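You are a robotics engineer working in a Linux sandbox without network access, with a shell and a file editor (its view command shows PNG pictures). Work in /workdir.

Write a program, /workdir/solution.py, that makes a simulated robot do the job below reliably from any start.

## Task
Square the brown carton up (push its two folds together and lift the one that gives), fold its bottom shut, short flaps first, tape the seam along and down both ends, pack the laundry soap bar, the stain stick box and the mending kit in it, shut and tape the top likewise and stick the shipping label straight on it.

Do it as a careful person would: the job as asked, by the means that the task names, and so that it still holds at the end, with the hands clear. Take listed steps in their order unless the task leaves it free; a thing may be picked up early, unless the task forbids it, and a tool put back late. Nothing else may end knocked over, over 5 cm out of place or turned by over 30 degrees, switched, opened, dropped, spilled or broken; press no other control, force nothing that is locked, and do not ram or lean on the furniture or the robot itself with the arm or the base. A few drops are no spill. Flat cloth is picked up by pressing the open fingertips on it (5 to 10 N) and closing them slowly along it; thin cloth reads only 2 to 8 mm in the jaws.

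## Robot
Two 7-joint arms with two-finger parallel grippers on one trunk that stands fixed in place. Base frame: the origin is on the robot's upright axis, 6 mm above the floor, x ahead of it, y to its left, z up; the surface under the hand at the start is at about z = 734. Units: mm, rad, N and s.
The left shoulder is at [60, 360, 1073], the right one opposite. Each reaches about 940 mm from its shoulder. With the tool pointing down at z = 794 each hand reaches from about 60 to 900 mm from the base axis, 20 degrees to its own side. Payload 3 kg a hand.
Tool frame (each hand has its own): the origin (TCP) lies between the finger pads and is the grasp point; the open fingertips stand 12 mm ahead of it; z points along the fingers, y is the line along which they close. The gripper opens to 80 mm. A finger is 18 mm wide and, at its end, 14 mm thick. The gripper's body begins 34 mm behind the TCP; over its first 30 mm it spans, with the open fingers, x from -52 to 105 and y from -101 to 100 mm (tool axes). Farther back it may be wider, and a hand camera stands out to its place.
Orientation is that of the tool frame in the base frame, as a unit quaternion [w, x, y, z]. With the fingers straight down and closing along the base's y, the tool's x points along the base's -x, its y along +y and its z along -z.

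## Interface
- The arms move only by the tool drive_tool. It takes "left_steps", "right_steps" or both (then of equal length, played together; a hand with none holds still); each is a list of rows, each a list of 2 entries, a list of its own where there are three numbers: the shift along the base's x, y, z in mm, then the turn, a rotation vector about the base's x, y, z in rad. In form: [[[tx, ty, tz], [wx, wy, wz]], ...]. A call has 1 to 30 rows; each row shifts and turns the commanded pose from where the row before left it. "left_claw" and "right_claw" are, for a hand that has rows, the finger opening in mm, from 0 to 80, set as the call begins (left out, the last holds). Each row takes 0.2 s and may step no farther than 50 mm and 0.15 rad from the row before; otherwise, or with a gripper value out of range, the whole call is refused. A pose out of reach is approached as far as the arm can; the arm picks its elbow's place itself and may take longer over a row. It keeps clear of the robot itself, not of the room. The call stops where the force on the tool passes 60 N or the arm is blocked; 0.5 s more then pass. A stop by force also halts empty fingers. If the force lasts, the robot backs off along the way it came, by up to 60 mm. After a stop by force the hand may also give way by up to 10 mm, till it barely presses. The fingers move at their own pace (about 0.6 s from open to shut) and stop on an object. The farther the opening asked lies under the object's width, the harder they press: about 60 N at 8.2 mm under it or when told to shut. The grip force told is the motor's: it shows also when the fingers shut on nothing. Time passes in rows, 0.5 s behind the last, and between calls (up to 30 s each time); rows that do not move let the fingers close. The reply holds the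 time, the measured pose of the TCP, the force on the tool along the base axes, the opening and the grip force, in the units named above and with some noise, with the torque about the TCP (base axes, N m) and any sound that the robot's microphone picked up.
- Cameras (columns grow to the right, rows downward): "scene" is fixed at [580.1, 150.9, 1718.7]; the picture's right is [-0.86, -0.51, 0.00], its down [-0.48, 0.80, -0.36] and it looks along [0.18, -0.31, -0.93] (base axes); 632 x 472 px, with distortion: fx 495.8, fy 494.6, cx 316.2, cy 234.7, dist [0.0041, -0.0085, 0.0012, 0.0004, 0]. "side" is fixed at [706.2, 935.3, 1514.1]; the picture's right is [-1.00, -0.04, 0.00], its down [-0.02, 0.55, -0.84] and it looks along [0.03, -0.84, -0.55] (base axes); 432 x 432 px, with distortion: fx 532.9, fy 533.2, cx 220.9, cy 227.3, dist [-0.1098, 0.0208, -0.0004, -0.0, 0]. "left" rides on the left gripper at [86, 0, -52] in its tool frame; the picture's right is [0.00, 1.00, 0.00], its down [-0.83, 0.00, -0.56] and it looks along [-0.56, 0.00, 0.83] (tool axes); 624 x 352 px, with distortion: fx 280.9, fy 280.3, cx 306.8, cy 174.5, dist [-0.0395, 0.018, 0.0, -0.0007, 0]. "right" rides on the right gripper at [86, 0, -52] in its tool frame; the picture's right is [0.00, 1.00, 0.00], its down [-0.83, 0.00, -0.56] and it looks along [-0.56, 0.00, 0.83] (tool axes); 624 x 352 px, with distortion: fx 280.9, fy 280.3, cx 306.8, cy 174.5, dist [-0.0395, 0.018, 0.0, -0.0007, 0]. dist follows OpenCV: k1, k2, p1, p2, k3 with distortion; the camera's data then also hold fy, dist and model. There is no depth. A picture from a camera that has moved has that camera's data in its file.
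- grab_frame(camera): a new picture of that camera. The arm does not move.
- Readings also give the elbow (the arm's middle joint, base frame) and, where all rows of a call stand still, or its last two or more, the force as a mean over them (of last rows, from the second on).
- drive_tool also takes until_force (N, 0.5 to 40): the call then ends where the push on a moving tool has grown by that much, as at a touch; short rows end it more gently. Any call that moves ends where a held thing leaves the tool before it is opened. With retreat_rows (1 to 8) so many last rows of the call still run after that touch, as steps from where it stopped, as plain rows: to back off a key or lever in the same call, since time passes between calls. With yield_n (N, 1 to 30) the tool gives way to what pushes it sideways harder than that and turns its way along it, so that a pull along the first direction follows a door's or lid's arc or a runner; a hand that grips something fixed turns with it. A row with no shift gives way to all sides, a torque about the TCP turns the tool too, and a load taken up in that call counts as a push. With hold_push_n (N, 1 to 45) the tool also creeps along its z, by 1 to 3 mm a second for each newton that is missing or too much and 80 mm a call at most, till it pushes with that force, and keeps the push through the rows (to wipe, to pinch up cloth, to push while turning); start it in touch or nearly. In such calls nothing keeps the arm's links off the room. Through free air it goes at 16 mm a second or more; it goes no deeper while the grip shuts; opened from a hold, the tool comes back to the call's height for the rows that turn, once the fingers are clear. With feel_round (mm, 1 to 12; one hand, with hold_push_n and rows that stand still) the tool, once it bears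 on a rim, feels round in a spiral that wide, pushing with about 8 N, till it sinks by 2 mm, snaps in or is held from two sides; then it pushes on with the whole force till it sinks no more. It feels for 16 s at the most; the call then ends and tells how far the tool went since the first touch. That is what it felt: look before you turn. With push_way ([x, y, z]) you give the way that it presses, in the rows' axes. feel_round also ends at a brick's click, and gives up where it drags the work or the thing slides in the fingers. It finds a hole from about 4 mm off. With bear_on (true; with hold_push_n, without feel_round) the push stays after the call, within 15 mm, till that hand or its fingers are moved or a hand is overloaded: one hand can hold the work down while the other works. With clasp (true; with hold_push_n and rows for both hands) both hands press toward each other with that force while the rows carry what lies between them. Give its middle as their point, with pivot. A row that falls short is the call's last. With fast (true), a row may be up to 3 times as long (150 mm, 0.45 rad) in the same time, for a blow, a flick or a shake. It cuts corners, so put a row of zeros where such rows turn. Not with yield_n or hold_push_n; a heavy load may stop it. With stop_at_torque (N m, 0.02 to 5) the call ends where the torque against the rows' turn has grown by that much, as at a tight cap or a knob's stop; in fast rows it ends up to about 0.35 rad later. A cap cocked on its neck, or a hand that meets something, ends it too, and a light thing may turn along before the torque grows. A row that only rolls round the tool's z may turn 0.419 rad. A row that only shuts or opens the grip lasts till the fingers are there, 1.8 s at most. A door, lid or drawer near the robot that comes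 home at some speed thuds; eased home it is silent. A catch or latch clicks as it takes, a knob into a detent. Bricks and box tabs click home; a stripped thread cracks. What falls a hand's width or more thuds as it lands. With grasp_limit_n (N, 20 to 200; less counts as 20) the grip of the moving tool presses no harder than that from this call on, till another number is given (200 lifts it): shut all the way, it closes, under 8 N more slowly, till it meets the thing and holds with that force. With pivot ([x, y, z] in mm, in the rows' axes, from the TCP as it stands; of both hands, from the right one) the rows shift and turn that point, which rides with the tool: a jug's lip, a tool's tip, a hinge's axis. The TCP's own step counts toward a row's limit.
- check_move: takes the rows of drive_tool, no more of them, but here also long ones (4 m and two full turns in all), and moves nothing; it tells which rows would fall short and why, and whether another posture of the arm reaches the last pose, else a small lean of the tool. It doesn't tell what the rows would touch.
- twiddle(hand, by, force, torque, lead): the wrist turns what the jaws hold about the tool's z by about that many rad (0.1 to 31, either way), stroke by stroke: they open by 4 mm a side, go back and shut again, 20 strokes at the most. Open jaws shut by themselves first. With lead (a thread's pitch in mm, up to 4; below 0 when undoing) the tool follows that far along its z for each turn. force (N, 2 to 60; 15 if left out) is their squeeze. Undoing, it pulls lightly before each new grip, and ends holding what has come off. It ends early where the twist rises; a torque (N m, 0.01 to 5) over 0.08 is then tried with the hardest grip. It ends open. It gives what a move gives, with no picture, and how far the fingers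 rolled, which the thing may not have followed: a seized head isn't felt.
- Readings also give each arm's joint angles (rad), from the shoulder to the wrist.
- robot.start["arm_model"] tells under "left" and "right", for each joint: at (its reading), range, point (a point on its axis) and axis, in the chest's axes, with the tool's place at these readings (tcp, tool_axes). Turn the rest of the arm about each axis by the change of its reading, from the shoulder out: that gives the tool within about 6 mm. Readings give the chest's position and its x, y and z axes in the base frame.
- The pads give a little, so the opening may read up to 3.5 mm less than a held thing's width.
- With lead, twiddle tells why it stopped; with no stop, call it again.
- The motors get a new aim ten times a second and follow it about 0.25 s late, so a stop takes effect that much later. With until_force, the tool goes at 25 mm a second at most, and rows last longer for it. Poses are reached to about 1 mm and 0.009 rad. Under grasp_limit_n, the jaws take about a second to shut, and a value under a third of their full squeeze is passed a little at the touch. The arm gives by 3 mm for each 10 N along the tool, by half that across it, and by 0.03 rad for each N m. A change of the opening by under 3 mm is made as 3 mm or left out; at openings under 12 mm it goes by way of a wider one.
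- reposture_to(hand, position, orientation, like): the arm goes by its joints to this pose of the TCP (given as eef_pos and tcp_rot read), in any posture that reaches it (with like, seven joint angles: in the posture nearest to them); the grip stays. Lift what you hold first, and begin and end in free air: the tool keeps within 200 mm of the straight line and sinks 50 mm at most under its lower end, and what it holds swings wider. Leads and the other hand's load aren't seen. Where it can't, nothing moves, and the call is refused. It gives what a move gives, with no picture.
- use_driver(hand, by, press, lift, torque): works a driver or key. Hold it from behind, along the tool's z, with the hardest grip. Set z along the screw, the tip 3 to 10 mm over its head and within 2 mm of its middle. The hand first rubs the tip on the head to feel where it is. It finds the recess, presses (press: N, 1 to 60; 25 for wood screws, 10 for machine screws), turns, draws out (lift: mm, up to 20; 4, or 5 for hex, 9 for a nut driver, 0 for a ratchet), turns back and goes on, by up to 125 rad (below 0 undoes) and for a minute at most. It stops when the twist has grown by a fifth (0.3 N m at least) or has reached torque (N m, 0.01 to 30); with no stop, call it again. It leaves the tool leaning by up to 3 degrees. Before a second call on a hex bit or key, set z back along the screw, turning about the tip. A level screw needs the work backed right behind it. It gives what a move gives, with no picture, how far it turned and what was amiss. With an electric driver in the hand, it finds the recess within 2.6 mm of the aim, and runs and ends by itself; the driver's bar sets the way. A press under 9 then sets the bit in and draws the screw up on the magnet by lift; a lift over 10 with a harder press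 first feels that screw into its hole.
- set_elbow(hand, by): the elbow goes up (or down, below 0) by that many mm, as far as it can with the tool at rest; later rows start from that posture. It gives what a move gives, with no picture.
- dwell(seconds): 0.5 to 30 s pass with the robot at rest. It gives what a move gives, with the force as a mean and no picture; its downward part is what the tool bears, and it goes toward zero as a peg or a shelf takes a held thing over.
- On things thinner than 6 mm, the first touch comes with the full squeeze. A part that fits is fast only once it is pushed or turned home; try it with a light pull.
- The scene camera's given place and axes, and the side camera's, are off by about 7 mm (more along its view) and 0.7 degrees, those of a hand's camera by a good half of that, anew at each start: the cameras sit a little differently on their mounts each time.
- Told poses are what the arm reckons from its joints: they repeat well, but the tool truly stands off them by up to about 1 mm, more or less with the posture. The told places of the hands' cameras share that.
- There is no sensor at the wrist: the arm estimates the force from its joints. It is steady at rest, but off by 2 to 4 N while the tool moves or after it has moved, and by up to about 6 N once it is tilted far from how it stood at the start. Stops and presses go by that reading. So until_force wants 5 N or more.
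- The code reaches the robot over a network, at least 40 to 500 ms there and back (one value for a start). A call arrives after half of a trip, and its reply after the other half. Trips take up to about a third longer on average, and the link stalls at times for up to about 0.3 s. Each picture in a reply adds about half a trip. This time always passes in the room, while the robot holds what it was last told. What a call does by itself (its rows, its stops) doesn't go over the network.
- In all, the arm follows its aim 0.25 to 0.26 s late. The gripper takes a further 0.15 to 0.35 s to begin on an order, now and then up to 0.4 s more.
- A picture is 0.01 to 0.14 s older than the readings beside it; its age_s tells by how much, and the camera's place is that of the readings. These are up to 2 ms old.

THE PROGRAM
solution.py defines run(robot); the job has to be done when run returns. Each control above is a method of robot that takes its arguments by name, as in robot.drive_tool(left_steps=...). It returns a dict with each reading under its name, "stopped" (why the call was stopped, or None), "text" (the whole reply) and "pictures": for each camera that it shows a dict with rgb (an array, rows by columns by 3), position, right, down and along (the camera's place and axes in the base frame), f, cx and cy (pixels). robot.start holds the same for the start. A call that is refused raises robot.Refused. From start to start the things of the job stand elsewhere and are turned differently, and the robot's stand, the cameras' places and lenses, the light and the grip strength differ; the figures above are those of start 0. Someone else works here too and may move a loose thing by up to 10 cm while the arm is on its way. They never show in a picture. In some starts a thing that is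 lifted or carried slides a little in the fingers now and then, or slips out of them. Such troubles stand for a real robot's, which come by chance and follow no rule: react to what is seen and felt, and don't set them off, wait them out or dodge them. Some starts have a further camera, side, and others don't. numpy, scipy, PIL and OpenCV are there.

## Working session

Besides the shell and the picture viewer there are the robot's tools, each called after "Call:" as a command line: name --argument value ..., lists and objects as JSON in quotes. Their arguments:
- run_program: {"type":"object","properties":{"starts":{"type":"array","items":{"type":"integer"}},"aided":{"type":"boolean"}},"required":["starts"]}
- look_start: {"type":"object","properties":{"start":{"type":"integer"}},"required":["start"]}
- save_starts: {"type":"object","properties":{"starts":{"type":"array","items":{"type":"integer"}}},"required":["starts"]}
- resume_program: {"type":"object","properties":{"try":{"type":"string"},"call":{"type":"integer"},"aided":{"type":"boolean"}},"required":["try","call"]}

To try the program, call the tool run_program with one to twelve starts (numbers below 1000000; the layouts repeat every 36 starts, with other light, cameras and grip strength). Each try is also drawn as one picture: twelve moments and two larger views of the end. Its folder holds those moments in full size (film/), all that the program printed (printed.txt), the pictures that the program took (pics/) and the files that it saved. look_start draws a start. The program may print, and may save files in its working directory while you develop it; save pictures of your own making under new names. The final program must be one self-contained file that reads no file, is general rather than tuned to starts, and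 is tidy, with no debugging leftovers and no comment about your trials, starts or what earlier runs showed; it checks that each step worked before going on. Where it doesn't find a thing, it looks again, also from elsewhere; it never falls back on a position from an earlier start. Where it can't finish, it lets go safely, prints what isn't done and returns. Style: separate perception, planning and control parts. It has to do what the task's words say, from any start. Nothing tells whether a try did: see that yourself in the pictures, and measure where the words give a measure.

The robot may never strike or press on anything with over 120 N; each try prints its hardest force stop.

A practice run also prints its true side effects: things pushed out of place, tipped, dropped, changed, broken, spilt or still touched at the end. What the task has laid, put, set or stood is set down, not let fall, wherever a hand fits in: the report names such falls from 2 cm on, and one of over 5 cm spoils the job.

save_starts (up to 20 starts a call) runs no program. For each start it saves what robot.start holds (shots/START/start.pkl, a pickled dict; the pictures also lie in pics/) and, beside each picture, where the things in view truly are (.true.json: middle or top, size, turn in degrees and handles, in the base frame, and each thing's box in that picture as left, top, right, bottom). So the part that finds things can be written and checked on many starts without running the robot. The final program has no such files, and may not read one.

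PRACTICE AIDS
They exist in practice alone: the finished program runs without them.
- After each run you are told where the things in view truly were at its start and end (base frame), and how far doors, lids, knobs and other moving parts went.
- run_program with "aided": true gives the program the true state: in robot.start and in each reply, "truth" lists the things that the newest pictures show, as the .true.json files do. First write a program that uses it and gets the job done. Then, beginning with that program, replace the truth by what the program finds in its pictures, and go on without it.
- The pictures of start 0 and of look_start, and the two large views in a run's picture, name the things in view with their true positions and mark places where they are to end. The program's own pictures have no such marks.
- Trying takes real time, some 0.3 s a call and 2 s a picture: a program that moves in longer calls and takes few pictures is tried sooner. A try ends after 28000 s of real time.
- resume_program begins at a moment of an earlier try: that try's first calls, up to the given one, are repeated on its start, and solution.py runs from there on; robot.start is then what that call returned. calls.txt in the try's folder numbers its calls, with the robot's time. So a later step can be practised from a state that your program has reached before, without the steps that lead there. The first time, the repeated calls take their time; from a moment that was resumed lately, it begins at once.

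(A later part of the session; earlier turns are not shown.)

Call:
run_program --starts '[2022,2028,2029,2030,2031,2032,2033,2034,2035,2036,2037,2038]' --aided true

```text
start 2022: the program ran to its end; ended at 1310 s after 617 calls; force stops 0; side effects: none; picture: runs/109_start2022/film.png
truly, at the start (base frame, mm): brown carton middle [725.0, -70.0, 745.0], turned -94.0 degrees; laundry soap bar middle [719.0, 110.0, 760.0], turned 167.0 degrees; brown carton inside top [680.0, -67.0, 831.0], turned -94.0 degrees; stain stick box middle [627.0, 218.0, 761.0], turned -135.0 degrees; mending kit middle [769.0, 202.0, 757.0], turned -94.0 degrees; shipping label middle [873.0, 175.0, 818.0], turned -94.0 degrees; brown carton back bottom flap middle [619.0, -233.0, 754.0], turned to 0.0 degrees (shut 90.0, open 0.0); brown carton front bottom flap middle [631.0, -64.0, 745.0], turned to 0.0 degrees (shut 90.0, open 0.0); brown carton right bottom flap middle [620.0, -268.0, 748.0], turned to -0.0 degrees (shut 90.0, open 0.0); brown carton left bottom flap middle [637.0, -29.0, 751.0], turned to 0.0 degrees (shut 90.0, open 0.0); brown carton back wall middle [712.0, -240.0, 754.0], turned to 178.0 degrees (shut 90.0, open 0.0); brown carton right wall middle [710.0, -275.0, 748.0], turned to 2.0 degrees (shut 90.0, open 0.0); brown carton left wall middle [727.0, -35.0, 751.0], turned to 2.0 degrees (shut 90.0, open 0.0); brown carton back top flap middle [806.0, -246.0, 754.0], turned to 0.0 degrees (shut 90.0, open 0.0); brown carton front top flap middle [818.0, -77.0, 745.0], turned to 0.0 degrees (shut 90.0, open 0.0); brown carton right top flap middle [799.0, -281.0, 748.0], turned to -0.0 degrees (shut 90.0, open 0.0)
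truly, at the end (base frame, mm): brown carton middle [703.0, 20.0, 795.0], turned -11.0 degrees; laundry soap bar middle [711.0, -89.0, 766.0], turned -98.0 degrees; brown carton inside top [687.0, -65.0, 751.0], turned -11.0 degrees; stain stick box middle [661.0, -91.0, 767.0], turned -102.0 degrees; mending kit middle [692.0, -103.0, 798.0], turned -99.0 degrees; shipping label middle [696.0, -21.0, 848.0], turned -100.0 degrees
truly, parts that move: brown carton back bottom flap turns from 90 (shut) to 0 (open) degrees: 0 at the start, 0 to 90.3 on the way, 90 at the end; brown carton front bottom flap turns from 90 (shut) to 0 (open) degrees: 0 at the start, 0 to 90.3 on the way, 90 at the end; brown carton right bottom flap turns from 90 (shut) to 0 (open) degrees: -0 at the start, -0 to 148.3 on the way, 89.7 at the end; brown carton left bottom flap turns from 90 (shut) to 0 (open) degrees: 0 at the start, 0 to 150.4 on the way, 89.7 at the end; brown carton back wall turns from 90 (shut) to 0 (open) degrees: 178 at the start, 45 to 178 on the way, 92.2 at the end; brown carton right wall turns from 90 (shut) to 0 (open) degrees: 2 at the start, 2 to 135 on the way, 87.8 at the end; brown carton left wall turns from 90 (shut) to 0 (open) degrees: 2 at the start, 2 to 135 on the way, 87.8 at the end; brown carton back top flap turns from 90 (shut) to 0 (open) degrees: 0 at the start, -0.4 to 90.3 on the way, 90.2 at the end
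ALL DONE sim 1310s real 1449s

start 2028: the program ran to its end; ended at 1412 s after 646 calls; force stops 0; side effects: none; picture: runs/109_start2028/film.png
truly, at the start (base frame, mm): brown carton middle [586.0, -161.0, 744.0], turned -88.0 degrees; laundry soap bar middle [570.0, 41.0, 759.0], turned 176.0 degrees; brown carton inside top [541.0, -163.0, 831.0], turned -88.0 degrees; stain stick box middle [598.0, 118.0, 760.0], turned 0.0 degrees; mending kit middle [676.0, 28.0, 756.0], turned -102.0 degrees; shipping label middle [822.0, 67.0, 817.0], turned -123.0 degrees; brown carton front bottom flap middle [492.0, -165.0, 744.0], turned to 0.0 degrees (shut 90.0, open 0.0); brown carton left bottom flap middle [495.0, -130.0, 751.0], turned to 0.0 degrees (shut 90.0, open 0.0); brown carton back bottom flap middle [499.0, -335.0, 754.0], turned to 0.0 degrees (shut 90.0, open 0.0); brown carton left wall middle [585.0, -126.0, 751.0], turned to 2.0 degrees (shut 90.0, open 0.0); brown carton back wall middle [593.0, -331.0, 754.0], turned to 178.0 degrees (shut 90.0, open 0.0); brown carton right bottom flap middle [504.0, -370.0, 747.0], turned to -0.0 degrees (shut 90.0, open 0.0); brown carton right wall middle [594.0, -366.0, 747.0], turned to 2.0 degrees (shut 90.0, open 0.0); brown carton front top flap middle [680.0, -157.0, 744.0], turned to 0.0 degrees (shut 90.0, open 0.0); brown carton left top flap middle [674.0, -122.0, 751.0], turned to 0.0 degrees (shut 90.0, open 0.0); brown carton back top flap middle [687.0, -327.0, 754.0], turned to 0.0 degrees (shut 90.0, open 0.0)
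truly, at the end (base frame, mm): brown carton middle [714.0, -28.0, 795.0], turned -15.0 degrees; laundry soap bar middle [669.0, -118.0, 765.0], turned 75.0 degrees; brown carton inside top [691.0, -112.0, 750.0], turned -15.0 degrees; stain stick box middle [711.0, -146.0, 766.0], turned 75.0 degrees; mending kit middle [678.0, -146.0, 797.0], turned 76.0 degrees; shipping label middle [704.0, -69.0, 847.0], turned -105.0 degrees
truly, parts that move: brown carton front bottom flap turns from 90 (shut) to 0 (open) degrees: 0 at the start, -0.1 to 90.3 on the way, 90 at the end; brown carton left bottom flap turns from 90 (shut) to 0 (open) degrees: 0 at the start, 0 to 151.2 on the way, 89.7 at the end; brown carton back bottom flap turns from 90 (shut) to 0 (open) degrees: 0 at the start, -0.1 to 90.4 on the way, 90 at the end; brown carton left wall turns from 90 (shut) to 0 (open) degrees: 2 at the start, 2 to 135 on the way, 88 at the end; brown carton back wall turns from 90 (shut) to 0 (open) degrees: 178 at the start, 45 to 178 on the way, 92 at the end; brown carton right bottom flap turns from 90 (shut) to 0 (open) degrees: -0 at the start, -0 to 153.4 on the way, 89.7 at the end; brown carton right wall turns from 90 (shut) to 0 (open) degrees: 2 at the start, 2 to 135 on the way, 88 at the end; brown carton front top flap turns from 90 (shut) to 0 (open) degrees: 0 at the start, 0 to 90.3 on the way, 90.2 at the end
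ALL DONE sim 1412s real 1581s

start 2029: the program ran to its end; ended at 1378 s after 556 calls; force stops 0; side effects: none; picture: runs/109_start2029/film.png
truly, at the start (base frame, mm): brown carton middle [670.0, -179.0, 741.0], turned -95.0 degrees; laundry soap bar middle [606.0, 26.0, 756.0], turned -5.0 degrees; brown carton inside top [625.0, -176.0, 828.0], turned -95.0 degrees; stain stick box middle [612.0, 106.0, 757.0], turned -5.0 degrees; mending kit middle [717.0, 93.0, 753.0], turned -95.0 degrees; shipping label middle [820.0, 65.0, 815.0], turned -95.0 degrees; brown carton back bottom flap middle [563.0, -341.0, 751.0], turned to 0.0 degrees (shut 90.0, open 0.0); brown carton front bottom flap middle [576.0, -172.0, 741.0], turned to 0.0 degrees (shut 90.0, open 0.0); brown carton left bottom flap middle [583.0, -137.0, 748.0], turned to 0.0 degrees (shut 90.0, open 0.0); brown carton back wall middle [656.0, -349.0, 751.0], turned to 178.0 degrees (shut 90.0, open 0.0); brown carton left wall middle [672.0, -144.0, 748.0], turned to 2.0 degrees (shut 90.0, open 0.0); label feeder middle [846.0, 62.0, 777.0], turned -95.0 degrees; brown carton back top flap middle [750.0, -356.0, 751.0], turned to 0.0 degrees (shut 90.0, open 0.0); brown carton front top flap middle [763.0, -187.0, 741.0], turned to 0.0 degrees (shut 90.0, open 0.0); brown carton left top flap middle [762.0, -151.0, 748.0], turned to 0.0 degrees (shut 90.0, open 0.0)
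truly, at the end (base frame, mm): brown carton middle [717.0, -12.0, 792.0], turned -11.0 degrees; laundry soap bar middle [678.0, -111.0, 762.0], turned 80.0 degrees; brown carton inside top [701.0, -97.0, 747.0], turned -11.0 degrees; stain stick box middle [725.0, -128.0, 763.0], turned 81.0 degrees; mending kit middle [693.0, -130.0, 794.0], turned 81.0 degrees; shipping label middle [713.0, -53.0, 844.0], turned -99.0 degrees; blue tape gun middle [661.0, -615.0, 768.0], turned 5.0 degrees
truly, parts that move: brown carton back bottom flap turns from 90 (shut) to 0 (open) degrees: 0 at the start, -0.6 to 90.3 on the way, 90 at the end; brown carton front bottom flap turns from 90 (shut) to 0 (open) degrees: 0 at the start, 0 to 90.3 on the way, 90 at the end; brown carton left bottom flap turns from 90 (shut) to 0 (open) degrees: 0 at the start, 0 to 150.8 on the way, 89.7 at the end; brown carton back wall turns from 90 (shut) to 0 (open) degrees: 178 at the start, 45 to 178 on the way, 92 at the end; brown carton left wall turns from 90 (shut) to 0 (open) degrees: 2 at the start, 2 to 135 on the way, 88 at the end; brown carton back top flap turns from 90 (shut) to 0 (open) degrees: 0 at the start, -0.3 to 90.3 on the way, 90.2 at the end; brown carton front top flap turns from 90 (shut) to 0 (open) degrees: 0 at the start, -0.2 to 90.3 on the way, 90.2 at the end; brown carton left top flap turns from 90 (shut) to 0 (open) degrees: 0 at the start, 0 to 152.2 on the way, 91.4 at the end
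ALL DONE sim 1378s real 1494s

start 2030: the program ran to its end; ended at 1354 s after 632 calls; force stops 0; side effects: none; picture: runs/109_start2030/film.png
truly, at the start (base frame, mm): brown carton middle [743.0, -250.0, 744.0], turned -90.0 degrees; laundry soap bar middle [557.0, -25.0, 759.0], turned -143.0 degrees; brown carton inside top [698.0, -251.0, 831.0], turned -90.0 degrees; stain stick box middle [537.0, 91.0, 760.0], turned 8.0 degrees; mending kit middle [669.0, 89.0, 756.0], turned -93.0 degrees; shipping label middle [778.0, -14.0, 817.0], turned -79.0 degrees; brown carton back bottom flap middle [650.0, -421.0, 754.0], turned to 0.0 degrees (shut 90.0, open 0.0); brown carton right bottom flap middle [654.0, -456.0, 747.0], turned to -0.0 degrees (shut 90.0, open 0.0); brown carton front bottom flap middle [649.0, -251.0, 744.0], turned to 0.0 degrees (shut 90.0, open 0.0); brown carton left bottom flap middle [653.0, -216.0, 751.0], turned to 0.0 degrees (shut 90.0, open 0.0); brown carton back wall middle [744.0, -420.0, 754.0], turned to 178.0 degrees (shut 90.0, open 0.0); brown carton right wall middle [744.0, -456.0, 747.0], turned to 2.0 degrees (shut 90.0, open 0.0); brown carton left wall middle [743.0, -215.0, 751.0], turned to 2.0 degrees (shut 90.0, open 0.0); brown carton back top flap middle [838.0, -419.0, 754.0], turned to 0.0 degrees (shut 90.0, open 0.0); brown carton right top flap middle [834.0, -455.0, 747.0], turned to -0.0 degrees (shut 90.0, open 0.0); brown carton front top flap middle [837.0, -250.0, 744.0], turned to 0.0 degrees (shut 90.0, open 0.0)
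truly, at the end (base frame, mm): brown carton middle [721.0, -103.0, 795.0], turned -10.0 degrees; brown carton inside top [706.0, -189.0, 750.0], turned -10.0 degrees; mending kit middle [697.0, -224.0, 797.0], turned 82.0 degrees; shipping label middle [713.0, -146.0, 847.0], turned -99.0 degrees
truly, parts that move: brown carton back bottom flap turns from 90 (shut) to 0 (open) degrees: 0 at the start, -0.2 to 90.3 on the way, 90 at the end; brown carton right bottom flap turns from 90 (shut) to 0 (open) degrees: -0 at the start, -0 to 152.5 on the way, 89.7 at the end; brown carton front bottom flap turns from 90 (shut) to 0 (open) degrees: 0 at the start, 0 to 90.3 on the way, 90 at the end; brown carton left bottom flap turns from 90 (shut) to 0 (open) degrees: 0 at the start, 0 to 152.8 on the way, 89.7 at the end; brown carton back wall turns from 90 (shut) to 0 (open) degrees: 178 at the start, 45 to 178 on the way, 92.2 at the end; brown carton right wall turns from 90 (shut) to 0 (open) degrees: 2 at the start, 2 to 135 on the way, 87.8 at the end; brown carton left wall turns from 90 (shut) to 0 (open) degrees: 2 at the start, 2 to 135 on the way, 87.8 at the end; brown carton back top flap turns from 90 (shut) to 0 (open) degrees: 0 at the start, -0.2 to 90.3 on the way, 90.2 at the end
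ALL DONE sim 1354s real 1497s

start 2031: the program ran to its end; ended at 1548 s after 708 calls; force stops 0; side effects: none; picture: runs/109_start2031/film.png
truly, at the start (base frame, mm): brown carton middle [635.0, -206.0, 744.0], turned -88.0 degrees; laundry soap bar middle [648.0, -24.0, 759.0], turned -178.0 degrees; brown carton inside top [590.0, -208.0, 831.0], turned -88.0 degrees; stain stick box middle [609.0, 71.0, 760.0], turned -8.0 degrees; mending kit middle [758.0, 3.0, 756.0], turned -88.0 degrees; shipping label middle [888.0, 22.0, 818.0], turned -99.0 degrees; brown carton back bottom flap middle [547.0, -380.0, 754.0], turned to 0.0 degrees (shut 90.0, open 0.0); brown carton back wall middle [641.0, -376.0, 754.0], turned to 178.0 degrees (shut 90.0, open 0.0); brown carton back top flap middle [735.0, -373.0, 754.0], turned to 0.0 degrees (shut 90.0, open 0.0); brown carton front bottom flap middle [541.0, -210.0, 744.0], turned to 0.0 degrees (shut 90.0, open 0.0); brown carton left bottom flap middle [544.0, -175.0, 751.0], turned to 0.0 degrees (shut 90.0, open 0.0); blue tape gun middle [707.0, -597.0, 771.0], turned 22.0 degrees; brown carton left wall middle [634.0, -171.0, 751.0], turned to 2.0 degrees (shut 90.0, open 0.0); brown carton front top flap middle [729.0, -203.0, 744.0], turned to 0.0 degrees (shut 90.0, open 0.0); brown carton left top flap middle [723.0, -168.0, 751.0], turned to 0.0 degrees (shut 90.0, open 0.0)
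truly, at the end (base frame, mm): brown carton middle [684.0, -176.0, 795.0], turned 171.0 degrees; laundry soap bar middle [670.0, -98.0, 765.0], turned -100.0 degrees; brown carton inside top [698.0, -90.0, 750.0], turned 171.0 degrees; stain stick box middle [715.0, -125.0, 766.0], turned 80.0 degrees; mending kit middle [683.0, -126.0, 797.0], turned 82.0 degrees; shipping label middle [701.0, -46.0, 847.0], turned -99.0 degrees
truly, parts that move: brown carton back bottom flap turns from 90 (shut) to 0 (open) degrees: 0 at the start, -0.1 to 90.3 on the way, 90 at the end; brown carton back wall turns from 90 (shut) to 0 (open) degrees: 178 at the start, 45 to 178 on the way, 92.2 at the end; brown carton back top flap turns from 90 (shut) to 0 (open) degrees: 0 at the start, -0.4 to 90.3 on the way, 90.2 at the end; brown carton front bottom flap turns from 90 (shut) to 0 (open) degrees: 0 at the start, 0 to 90.3 on the way, 90 at the end; brown carton left bottom flap turns from 90 (shut) to 0 (open) degrees: 0 at the start, 0 to 151.1 on the way, 89.7 at the end; brown carton left wall turns from 90 (shut) to 0 (open) degrees: 2 at the start, 2 to 135 on the way, 87.8 at the end; brown carton front top flap turns from 90 (shut) to 0 (open) degrees: 0 at the start, -1.2 to 90.3 on the way, 90.2 at the end; brown carton left top flap turns from 90 (shut) to 0 (open) degrees: 0 at the start, 0 to 147.1 on the way, 89.9 at the end
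ALL DONE sim 1548s real 1573s

start 2032: the program ran to its end; ended at 1368 s after 510 calls; force stops 0; side effects: none; picture: runs/109_start2032/film.png
truly, at the start (base frame, mm): brown carton middle [715.0, -144.0, 741.0], turned -78.0 degrees; laundry soap bar middle [643.0, 62.0, 756.0], turned 47.0 degrees; brown carton inside top [671.0, -154.0, 828.0], turned -78.0 degrees; stain stick box middle [641.0, 171.0, 757.0], turned 6.0 degrees; mending kit middle [746.0, 176.0, 753.0], turned -84.0 degrees; shipping label middle [852.0, 167.0, 815.0], turned -84.0 degrees; brown carton back bottom flap middle [659.0, -330.0, 751.0], turned to 0.0 degrees (shut 90.0, open 0.0); brown carton right bottom flap middle [670.0, -364.0, 744.0], turned to -0.0 degrees (shut 90.0, open 0.0); brown carton front bottom flap middle [623.0, -164.0, 741.0], turned to 0.0 degrees (shut 90.0, open 0.0); brown carton left bottom flap middle [619.0, -129.0, 748.0], turned to 0.0 degrees (shut 90.0, open 0.0); brown carton back wall middle [751.0, -310.0, 751.0], turned to 178.0 degrees (shut 90.0, open 0.0); brown carton right wall middle [758.0, -345.0, 744.0], turned to 2.0 degrees (shut 90.0, open 0.0); brown carton left wall middle [707.0, -110.0, 748.0], turned to 2.0 degrees (shut 90.0, open 0.0); brown carton back top flap middle [842.0, -291.0, 751.0], turned to 0.0 degrees (shut 90.0, open 0.0); brown carton right top flap middle [846.0, -326.0, 744.0], turned to -0.0 degrees (shut 90.0, open 0.0); brown carton front top flap middle [806.0, -125.0, 741.0], turned to 0.0 degrees (shut 90.0, open 0.0)
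truly, at the end (base frame, mm): brown carton middle [694.0, -206.0, 792.0], turned 165.0 degrees; laundry soap bar middle [688.0, -128.0, 762.0], turned 76.0 degrees; brown carton inside top [716.0, -122.0, 747.0], turned 165.0 degrees; stain stick box middle [730.0, -156.0, 763.0], turned 75.0 degrees; mending kit middle [697.0, -153.0, 794.0], turned 77.0 degrees; shipping label middle [721.0, -77.0, 844.0], turned -104.0 degrees
truly, parts that move: brown carton back bottom flap turns from 90 (shut) to 0 (open) degrees: 0 at the start, 0 to 90.3 on the way, 90 at the end; brown carton right bottom flap turns from 90 (shut) to 0 (open) degrees: -0 at the start, -0 to 151.3 on the way, 89.7 at the end; brown carton front bottom flap turns from 90 (shut) to 0 (open) degrees: 0 at the start, 0 to 90.4 on the way, 90 at the end; brown carton left bottom flap turns from 90 (shut) to 0 (open) degrees: 0 at the start, 0 to 153.8 on the way, 89.7 at the end; brown carton back wall turns from 90 (shut) to 0 (open) degrees: 178 at the start, 45 to 178 on the way, 92.1 at the end; brown carton right wall turns from 90 (shut) to 0 (open) degrees: 2 at the start, 2 to 135 on the way, 87.9 at the end; brown carton left wall turns from 90 (shut) to 0 (open) degrees: 2 at the start, 2 to 135 on the way, 87.9 at the end; brown carton back top flap turns from 90 (shut) to 0 (open) degrees: 0 at the start, -0.4 to 90.4 on the way, 90.3 at the end
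ALL DONE sim 1368s real 1522s

start 2033: the program ran to its end; ended at 1758 s after 778 calls; force stops 0; side effects: none; picture: runs/109_start2033/film.png
truly, at the start (base frame, mm): brown carton middle [715.0, -206.0, 750.0], turned -91.0 degrees; laundry soap bar middle [643.0, -35.0, 765.0], turned -176.0 degrees; brown carton inside top [671.0, -205.0, 837.0], turned -91.0 degrees; stain stick box middle [560.0, 68.0, 766.0], turned -13.0 degrees; mending kit middle [737.0, 10.0, 762.0], turned -88.0 degrees; shipping label middle [851.0, 14.0, 823.0], turned -72.0 degrees; brown carton back bottom flap middle [618.0, -374.0, 760.0], turned to 0.0 degrees (shut 90.0, open 0.0); brown carton right bottom flap middle [621.0, -409.0, 753.0], turned to -0.0 degrees (shut 90.0, open 0.0); brown carton front bottom flap middle [622.0, -204.0, 750.0], turned to 0.0 degrees (shut 90.0, open 0.0); brown carton back wall middle [711.0, -376.0, 760.0], turned to 178.0 degrees (shut 90.0, open 0.0); brown carton left bottom flap middle [626.0, -169.0, 757.0], turned to 0.0 degrees (shut 90.0, open 0.0); brown carton right wall middle [711.0, -411.0, 753.0], turned to 2.0 degrees (shut 90.0, open 0.0); brown carton left wall middle [716.0, -171.0, 757.0], turned to 2.0 degrees (shut 90.0, open 0.0); brown carton back top flap middle [805.0, -378.0, 760.0], turned to 0.0 degrees (shut 90.0, open 0.0); brown carton right top flap middle [800.0, -413.0, 753.0], turned to -0.0 degrees (shut 90.0, open 0.0); brown carton front top flap middle [809.0, -208.0, 750.0], turned to 0.0 degrees (shut 90.0, open 0.0)
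truly, at the end (base frame, mm): brown carton middle [694.0, -129.0, 801.0], turned -20.0 degrees; laundry soap bar middle [642.0, -214.0, 771.0], turned -110.0 degrees; brown carton inside top [665.0, -210.0, 756.0], turned -20.0 degrees; stain stick box middle [681.0, -246.0, 772.0], turned 70.0 degrees; mending kit middle [649.0, -243.0, 803.0], turned -108.0 degrees; shipping label middle [681.0, -169.0, 853.0], turned -109.0 degrees
truly, parts that move: brown carton back bottom flap turns from 90 (shut) to 0 (open) degrees: 0 at the start, -0.2 to 90.3 on the way, 90 at the end; brown carton right bottom flap turns from 90 (shut) to 0 (open) degrees: -0 at the start, -0 to 154.2 on the way, 89.7 at the end; brown carton front bottom flap turns from 90 (shut) to 0 (open) degrees: 0 at the start, -0.2 to 90.4 on the way, 90 at the end; brown carton back wall turns from 90 (shut) to 0 (open) degrees: 178 at the start, 45 to 178 on the way, 92.1 at the end; brown carton left bottom flap turns from 90 (shut) to 0 (open) degrees: 0 at the start, 0 to 151.2 on the way, 89.7 at the end; brown carton right wall turns from 90 (shut) to 0 (open) degrees: 2 at the start, 2 to 135 on the way, 87.9 at the end; brown carton left wall turns from 90 (shut) to 0 (open) degrees: 2 at the start, 2 to 135 on the way, 87.9 at the end; brown carton back top flap turns from 90 (shut) to 0 (open) degrees: 0 at the start, -0.4 to 90.3 on the way, 90.2 at the end
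ALL DONE sim 1758s real 1844s

start 2034: the program ran to its end; ended at 1926 s after 841 calls; force stops 0; side effects: none; picture: runs/109_start2034/film.png
truly, at the start (base frame, mm): brown carton middle [677.0, -153.0, 742.0], turned -90.0 degrees; laundry soap bar middle [595.0, 46.0, 758.0], turned 0.0 degrees; brown carton inside top [632.0, -154.0, 829.0], turned -90.0 degrees; stain stick box middle [595.0, 126.0, 759.0], turned 0.0 degrees; mending kit middle [703.0, 74.0, 755.0], turned 86.0 degrees; shipping label middle [805.0, 102.0, 816.0], turned -90.0 degrees; brown carton back bottom flap middle [584.0, -324.0, 752.0], turned to 0.0 degrees (shut 90.0, open 0.0); brown carton right bottom flap middle [588.0, -359.0, 745.0], turned to -0.0 degrees (shut 90.0, open 0.0); brown carton front bottom flap middle [583.0, -154.0, 742.0], turned to 0.0 degrees (shut 90.0, open 0.0); brown carton left bottom flap middle [586.0, -119.0, 749.0], turned to 0.0 degrees (shut 90.0, open 0.0); brown carton back wall middle [678.0, -323.0, 752.0], turned to 178.0 degrees (shut 90.0, open 0.0); brown carton left wall middle [676.0, -118.0, 749.0], turned to 2.0 degrees (shut 90.0, open 0.0); label feeder middle [831.0, 103.0, 778.0], turned -90.0 degrees; brown carton back top flap middle [772.0, -323.0, 752.0], turned to 0.0 degrees (shut 90.0, open 0.0); brown carton front top flap middle [770.0, -153.0, 742.0], turned to 0.0 degrees (shut 90.0, open 0.0); brown carton left top flap middle [766.0, -118.0, 749.0], turned to 0.0 degrees (shut 90.0, open 0.0)
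truly, at the end (base frame, mm): brown carton middle [701.0, 24.0, 793.0], turned -11.0 degrees; laundry soap bar middle [710.0, -80.0, 764.0], turned 80.0 degrees; brown carton inside top [685.0, -61.0, 749.0], turned -11.0 degrees; stain stick box middle [662.0, -86.0, 764.0], turned 80.0 degrees; mending kit middle [676.0, -96.0, 796.0], turned -98.0 degrees; shipping label middle [693.0, -15.0, 846.0], turned -99.0 degrees
truly, parts that move: brown carton back bottom flap turns from 90 (shut) to 0 (open) degrees: 0 at the start, 0 to 90.4 on the way, 90 at the end; brown carton right bottom flap turns from 90 (shut) to 0 (open) degrees: -0 at the start, -0 to 152.5 on the way, 89.7 at the end; brown carton front bottom flap turns from 90 (shut) to 0 (open) degrees: 0 at the start, -0.1 to 90.3 on the way, 90 at the end; brown carton left bottom flap turns from 90 (shut) to 0 (open) degrees: 0 at the start, 0 to 149.9 on the way, 89.7 at the end; brown carton back wall turns from 90 (shut) to 0 (open) degrees: 178 at the start, 45 to 178 on the way, 92.1 at the end; brown carton left wall turns from 90 (shut) to 0 (open) degrees: 2 at the start, 2 to 135 on the way, 87.9 at the end; brown carton back top flap turns from 90 (shut) to 0 (open) degrees: 0 at the start, -1.1 to 90.3 on the way, 90.2 at the end; brown carton front top flap turns from 90 (shut) to 0 (open) degrees: 0 at the start, 0 to 90.3 on the way, 90.2 at the end
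ALL DONE sim 1926s real 1912s

start 2035: the program ran to its end; ended at 1334 s after 552 calls; force stops 0; side effects: none; picture: runs/109_start2035/film.png
truly, at the start (base frame, mm): brown carton middle [691.0, -92.0, 750.0], turned -96.0 degrees; laundry soap bar middle [641.0, 93.0, 766.0], turned -50.0 degrees; brown carton inside top [646.0, -87.0, 837.0], turned -96.0 degrees; stain stick box middle [641.0, 195.0, 767.0], turned -6.0 degrees; mending kit middle [745.0, 179.0, 763.0], turned -96.0 degrees; shipping label middle [847.0, 147.0, 824.0], turned -96.0 degrees; brown carton back bottom flap middle [579.0, -251.0, 760.0], turned to 0.0 degrees (shut 90.0, open 0.0); brown carton front bottom flap middle [598.0, -82.0, 750.0], turned to 0.0 degrees (shut 90.0, open 0.0); brown carton left bottom flap middle [605.0, -48.0, 757.0], turned to 0.0 degrees (shut 90.0, open 0.0); brown carton right bottom flap middle [580.0, -286.0, 753.0], turned to -0.0 degrees (shut 90.0, open 0.0); brown carton back wall middle [673.0, -261.0, 760.0], turned to 178.0 degrees (shut 90.0, open 0.0); brown carton left wall middle [695.0, -57.0, 757.0], turned to 2.0 degrees (shut 90.0, open 0.0); brown carton right wall middle [669.0, -296.0, 753.0], turned to 2.0 degrees (shut 90.0, open 0.0); brown carton back top flap middle [766.0, -271.0, 760.0], turned to 0.0 degrees (shut 90.0, open 0.0); brown carton front top flap middle [784.0, -102.0, 750.0], turned to 0.0 degrees (shut 90.0, open 0.0); brown carton left top flap middle [784.0, -67.0, 757.0], turned to 0.0 degrees (shut 90.0, open 0.0)
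truly, at the end (base frame, mm): brown carton middle [680.0, -155.0, 801.0], turned 170.0 degrees; laundry soap bar middle [671.0, -55.0, 772.0], turned 81.0 degrees; brown carton inside top [696.0, -70.0, 757.0], turned 170.0 degrees; stain stick box middle [724.0, -48.0, 773.0], turned 80.0 degrees; mending kit middle [691.0, -33.0, 804.0], turned 81.0 degrees; shipping label middle [699.0, -23.0, 854.0], turned -100.0 degrees; blue tape gun middle [670.0, -526.0, 778.0], turned 3.0 degrees
truly, parts that move: brown carton back bottom flap turns from 90 (shut) to 0 (open) degrees: 0 at the start, -0.1 to 90.3 on the way, 90 at the end; brown carton front bottom flap turns from 90 (shut) to 0 (open) degrees: 0 at the start, 0 to 90.3 on the way, 90 at the end; brown carton left bottom flap turns from 90 (shut) to 0 (open) degrees: 0 at the start, 0 to 149.8 on the way, 89.7 at the end; brown carton right bottom flap turns from 90 (shut) to 0 (open) degrees: -0 at the start, -0 to 150.5 on the way, 89.7 at the end; brown carton back wall turns from 90 (shut) to 0 (open) degrees: 178 at the start, 45 to 178 on the way, 92.2 at the end; brown carton left wall turns from 90 (shut) to 0 (open) degrees: 2 at the start, 2 to 135 on the way, 87.8 at the end; brown carton right wall turns from 90 (shut) to 0 (open) degrees: 2 at the start, 2 to 135 on the way, 87.8 at the end; brown carton back top flap turns from 90 (shut) to 0 (open) degrees: 0 at the start, -0.1 to 90.4 on the way, 90.2 at the end
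ALL DONE sim 1334s real 1453s

start 2036: the program ran to its end; ended at 1396 s after 516 calls; force stops 0; side effects: none; picture: runs/109_start2036/film.png
truly, at the start (base frame, mm): brown carton middle [647.0, -159.0, 747.0], turned -111.0 degrees; laundry soap bar middle [532.0, 41.0, 762.0], turned 91.0 degrees; brown carton inside top [605.0, -143.0, 834.0], turned -111.0 degrees; stain stick box middle [518.0, 137.0, 763.0], turned 0.0 degrees; mending kit middle [644.0, 127.0, 759.0], turned -11.0 degrees; shipping label middle [764.0, 94.0, 821.0], turned -108.0 degrees; brown carton back bottom flap middle [499.0, -285.0, 757.0], turned to 0.0 degrees (shut 90.0, open 0.0); brown carton back wall middle [587.0, -318.0, 757.0], turned to 178.0 degrees (shut 90.0, open 0.0); brown carton right bottom flap middle [490.0, -319.0, 750.0], turned to -0.0 degrees (shut 90.0, open 0.0); brown carton front bottom flap middle [559.0, -126.0, 747.0], turned to 0.0 degrees (shut 90.0, open 0.0); brown carton left bottom flap middle [575.0, -94.0, 754.0], turned to 0.0 degrees (shut 90.0, open 0.0); brown carton right wall middle [574.0, -351.0, 750.0], turned to 2.0 degrees (shut 90.0, open 0.0); brown carton left wall middle [659.0, -126.0, 754.0], turned to 2.0 degrees (shut 90.0, open 0.0); brown carton back top flap middle [675.0, -351.0, 757.0], turned to 0.0 degrees (shut 90.0, open 0.0); label feeder middle [789.0, 86.0, 783.0], turned -108.0 degrees; brown carton right top flap middle [659.0, -382.0, 750.0], turned to -0.0 degrees (shut 90.0, open 0.0)
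truly, at the end (base frame, mm): brown carton middle [687.0, 17.0, 798.0], turned -10.0 degrees; laundry soap bar middle [694.0, -86.0, 768.0], turned -99.0 degrees; brown carton inside top [672.0, -69.0, 753.0], turned -10.0 degrees; stain stick box middle [646.0, -92.0, 769.0], turned 81.0 degrees; mending kit middle [664.0, -102.0, 801.0], turned -98.0 degrees; shipping label middle [680.0, -24.0, 850.0], turned -99.0 degrees; blue tape gun middle [629.0, -589.0, 774.0], turned 28.0 degrees
truly, parts that move: brown carton back bottom flap turns from 90 (shut) to 0 (open) degrees: 0 at the start, -0.6 to 90.3 on the way, 90 at the end; brown carton back wall turns from 90 (shut) to 0 (open) degrees: 178 at the start, 45 to 178 on the way, 91.4 at the end; brown carton right bottom flap turns from 90 (shut) to 0 (open) degrees: -0 at the start, -0 to 152.2 on the way, 89.7 at the end; brown carton front bottom flap turns from 90 (shut) to 0 (open) degrees: 0 at the start, 0 to 90.4 on the way, 90 at the end; brown carton left bottom flap turns from 90 (shut) to 0 (open) degrees: 0 at the start, 0 to 152.2 on the way, 89.7 at the end; brown carton right wall turns from 90 (shut) to 0 (open) degrees: 2 at the start, 2 to 135 on the way, 88.6 at the end; brown carton left wall turns from 90 (shut) to 0 (open) degrees: 2 at the start, 2 to 135 on the way, 88.6 at the end; brown carton back top flap turns from 90 (shut) to 0 (open) degrees: 0 at the start, -1.6 to 90.4 on the way, 90.2 at the end
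ALL DONE sim 1396s real 1540s

start 2037: the program ran to its end; ended at 1352 s after 605 calls; force stops 0; side effects: none; picture: runs/109_start2037/film.png
truly, at the start (base frame, mm): brown carton middle [631.0, -192.0, 745.0], turned -100.0 degrees; laundry soap bar middle [496.0, 2.0, 760.0], turned -180.0 degrees; brown carton inside top [587.0, -184.0, 832.0], turned -100.0 degrees; stain stick box middle [488.0, 77.0, 761.0], turned -10.0 degrees; mending kit middle [629.0, -2.0, 757.0], turned 115.0 degrees; shipping label middle [747.0, 76.0, 819.0], turned -80.0 degrees; label feeder middle [772.0, 80.0, 781.0], turned -80.0 degrees; brown carton back wall middle [603.0, -359.0, 755.0], turned to 178.0 degrees (shut 90.0, open 0.0); brown carton right wall middle [597.0, -394.0, 748.0], turned to 2.0 degrees (shut 90.0, open 0.0); brown carton back top flap middle [695.0, -375.0, 755.0], turned to 0.0 degrees (shut 90.0, open 0.0); brown carton back bottom flap middle [510.0, -344.0, 755.0], turned to 0.0 degrees (shut 90.0, open 0.0); brown carton right top flap middle [686.0, -409.0, 748.0], turned to -0.0 degrees (shut 90.0, open 0.0); brown carton right bottom flap middle [508.0, -379.0, 748.0], turned to -0.0 degrees (shut 90.0, open 0.0); brown carton left wall middle [637.0, -157.0, 752.0], turned to 2.0 degrees (shut 90.0, open 0.0); brown carton left bottom flap middle [548.0, -142.0, 752.0], turned to 0.0 degrees (shut 90.0, open 0.0); brown carton front top flap middle [723.0, -207.0, 745.0], turned to 0.0 degrees (shut 90.0, open 0.0)
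truly, at the end (base frame, mm): brown carton middle [694.0, -31.0, 796.0], turned -14.0 degrees; laundry soap bar middle [650.0, -120.0, 766.0], turned 76.0 degrees; brown carton inside top [672.0, -115.0, 751.0], turned -14.0 degrees; stain stick box middle [692.0, -150.0, 767.0], turned 76.0 degrees; mending kit middle [659.0, -149.0, 799.0], turned 77.0 degrees; shipping label middle [683.0, -72.0, 848.0], turned -104.0 degrees; blue tape gun middle [669.0, -650.0, 772.0], turned 7.0 degrees
truly, parts that move: brown carton back wall turns from 90 (shut) to 0 (open) degrees: 178 at the start, 45 to 178 on the way, 91.9 at the end; brown carton right wall turns from 90 (shut) to 0 (open) degrees: 2 at the start, 2 to 135 on the way, 88.1 at the end; brown carton back top flap turns from 90 (shut) to 0 (open) degrees: 0 at the start, 0 to 90.4 on the way, 90.2 at the end; brown carton back bottom flap turns from 90 (shut) to 0 (open) degrees: 0 at the start, -0.2 to 90.3 on the way, 90 at the end; brown carton right top flap turns from 90 (shut) to 0 (open) degrees: -0 at the start, -0 to 147.4 on the way, 90 at the end; brown carton right bottom flap turns from 90 (shut) to 0 (open) degrees: -0 at the start, -0 to 151.2 on the way, 89.7 at the end; brown carton left wall turns from 90 (shut) to 0 (open) degrees: 2 at the start, 2 to 135 on the way, 88.1 at the end; brown carton left bottom flap turns from 90 (shut) to 0 (open) degrees: 0 at the start, 0 to 153.6 on the way, 89.7 at the end
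ALL DONE sim 1352s real 1438s

start 2038: the program ran to its end; ended at 1301 s after 587 calls; force stops 0; side effects: none; picture: runs/109_start2038/film.png
truly, at the start (base frame, mm): brown carton middle [626.0, -76.0, 745.0], turned -76.0 degrees; laundry soap bar middle [471.0, 73.0, 760.0], turned -154.0 degrees; brown carton inside top [583.0, -87.0, 832.0], turned -76.0 degrees; stain stick box middle [473.0, 149.0, 761.0], turned 6.0 degrees; mending kit middle [603.0, 148.0, 757.0], turned -82.0 degrees; shipping label middle [714.0, 144.0, 819.0], turned -81.0 degrees; brown carton back bottom flap middle [577.0, -264.0, 755.0], turned to 0.0 degrees (shut 90.0, open 0.0); brown carton back wall middle [668.0, -241.0, 755.0], turned to 178.0 degrees (shut 90.0, open 0.0); brown carton back top flap middle [759.0, -217.0, 755.0], turned to 0.0 degrees (shut 90.0, open 0.0); brown carton front bottom flap middle [535.0, -99.0, 745.0], turned to 0.0 degrees (shut 90.0, open 0.0); brown carton left bottom flap middle [530.0, -64.0, 752.0], turned to 0.0 degrees (shut 90.0, open 0.0); brown carton left wall middle [617.0, -42.0, 752.0], turned to 2.0 degrees (shut 90.0, open 0.0); label feeder middle [740.0, 148.0, 781.0], turned -81.0 degrees; brown carton front top flap middle [717.0, -53.0, 745.0], turned to 0.0 degrees (shut 90.0, open 0.0); brown carton left top flap middle [704.0, -20.0, 752.0], turned to 0.0 degrees (shut 90.0, open 0.0); blue tape gun middle [746.0, -549.0, 772.0], turned -3.0 degrees
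truly, at the end (base frame, mm): brown carton middle [682.0, 24.0, 796.0], turned -9.0 degrees; laundry soap bar middle [690.0, -76.0, 766.0], turned -99.0 degrees; brown carton inside top [667.0, -62.0, 751.0], turned -9.0 degrees; stain stick box middle [642.0, -84.0, 767.0], turned 81.0 degrees; mending kit middle [660.0, -96.0, 799.0], turned 82.0 degrees; shipping label middle [675.0, -17.0, 848.0], turned -99.0 degrees
truly, parts that move: brown carton back bottom flap turns from 90 (shut) to 0 (open) degrees: 0 at the start, 0 to 90.3 on the way, 90 at the end; brown carton back wall turns from 90 (shut) to 0 (open) degrees: 178 at the start, 45 to 178 on the way, 92.2 at the end; brown carton back top flap turns from 90 (shut) to 0 (open) degrees: 0 at the start, 0 to 90.3 on the way, 90.2 at the end; brown carton front bottom flap turns from 90 (shut) to 0 (open) degrees: 0 at the start, 0 to 90.3 on the way, 90 at the end; brown carton left bottom flap turns from 90 (shut) to 0 (open) degrees: 0 at the start, 0 to 152.2 on the way, 89.7 at the end; brown carton left wall turns from 90 (shut) to 0 (open) degrees: 2 at the start, 2 to 135 on the way, 87.8 at the end; brown carton front top flap turns from 90 (shut) to 0 (open) degrees: 0 at the start, 0 to 90.3 on the way, 90.2 at the end; brown carton left top flap turns from 90 (shut) to 0 (open) degrees: 0 at the start, 0 to 153.7 on the way, 92.1 at the end
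ALL DONE sim 1300s real 1431s
```

```bash
cd /workdir && wc -l src/*.py && cat build | head -80 && awk 'length>120 {c[FILENAME]++} END {for (f in c) print f, c[f]}' src/*.py
```

```text
   119 src/00_head.py
   571 src/10_vision.py
   228 src/20_poses.py
   711 src/25_plan.py
   390 src/30_control.py
   616 src/40_job.py
  2635 total
#!/usr/bin/env python3
"""build [final] [last=N] [from=RUNPREFIX:STEP] [extra=file]"""
import sys,glob,pickle
a=dict(x.split('=') if '=' in x else (x,1) for x in sys.argv[1:])
s=''.join(open(f).read() for f in sorted(glob.glob('/workdir/src/*.py')))
if 'final' not in a:
    R=None
    if 'from' in a:
        r,k=a['from'].split(':'); d=glob.glob(f'/workdir/runs/{r}')+glob.glob(f'/workdir/runs/{r}*'); R=pickle.load(open(f'{d[0]}/state{k}.pkl','rb')); print('resume',d[0].split('/')[-1],'call',R['call'])
    s+=f"\n\narray=np.array\nRESUME={R!r}\nLAST={a.get('last',99)}\nWHY=0\nTRACE={open('/workdir/dev/trace.txt').read().split()!r}\n"
    s+=f"WATCH={a.get('watch')!r}\n"
    if 'extra' in a: s+=open(a['extra']).read()
    s+=open('/workdir/dev/hooks.py').read()
compile(s,'solution.py','exec'); open('/workdir/solution.py','w').write(s)
src/25_plan.py 48
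src/10_vision.py 11
src/20_poses.py 3
src/40_job.py 9
src/30_control.py 20
```

```bash
cd /workdir && ls -d */ | head -30; ls tries 2>/dev/null | tail -15
```

```text
__pycache__/
bak/
dev/
pics/
runs/
shots/
src/
start0/
tools/
v/
```

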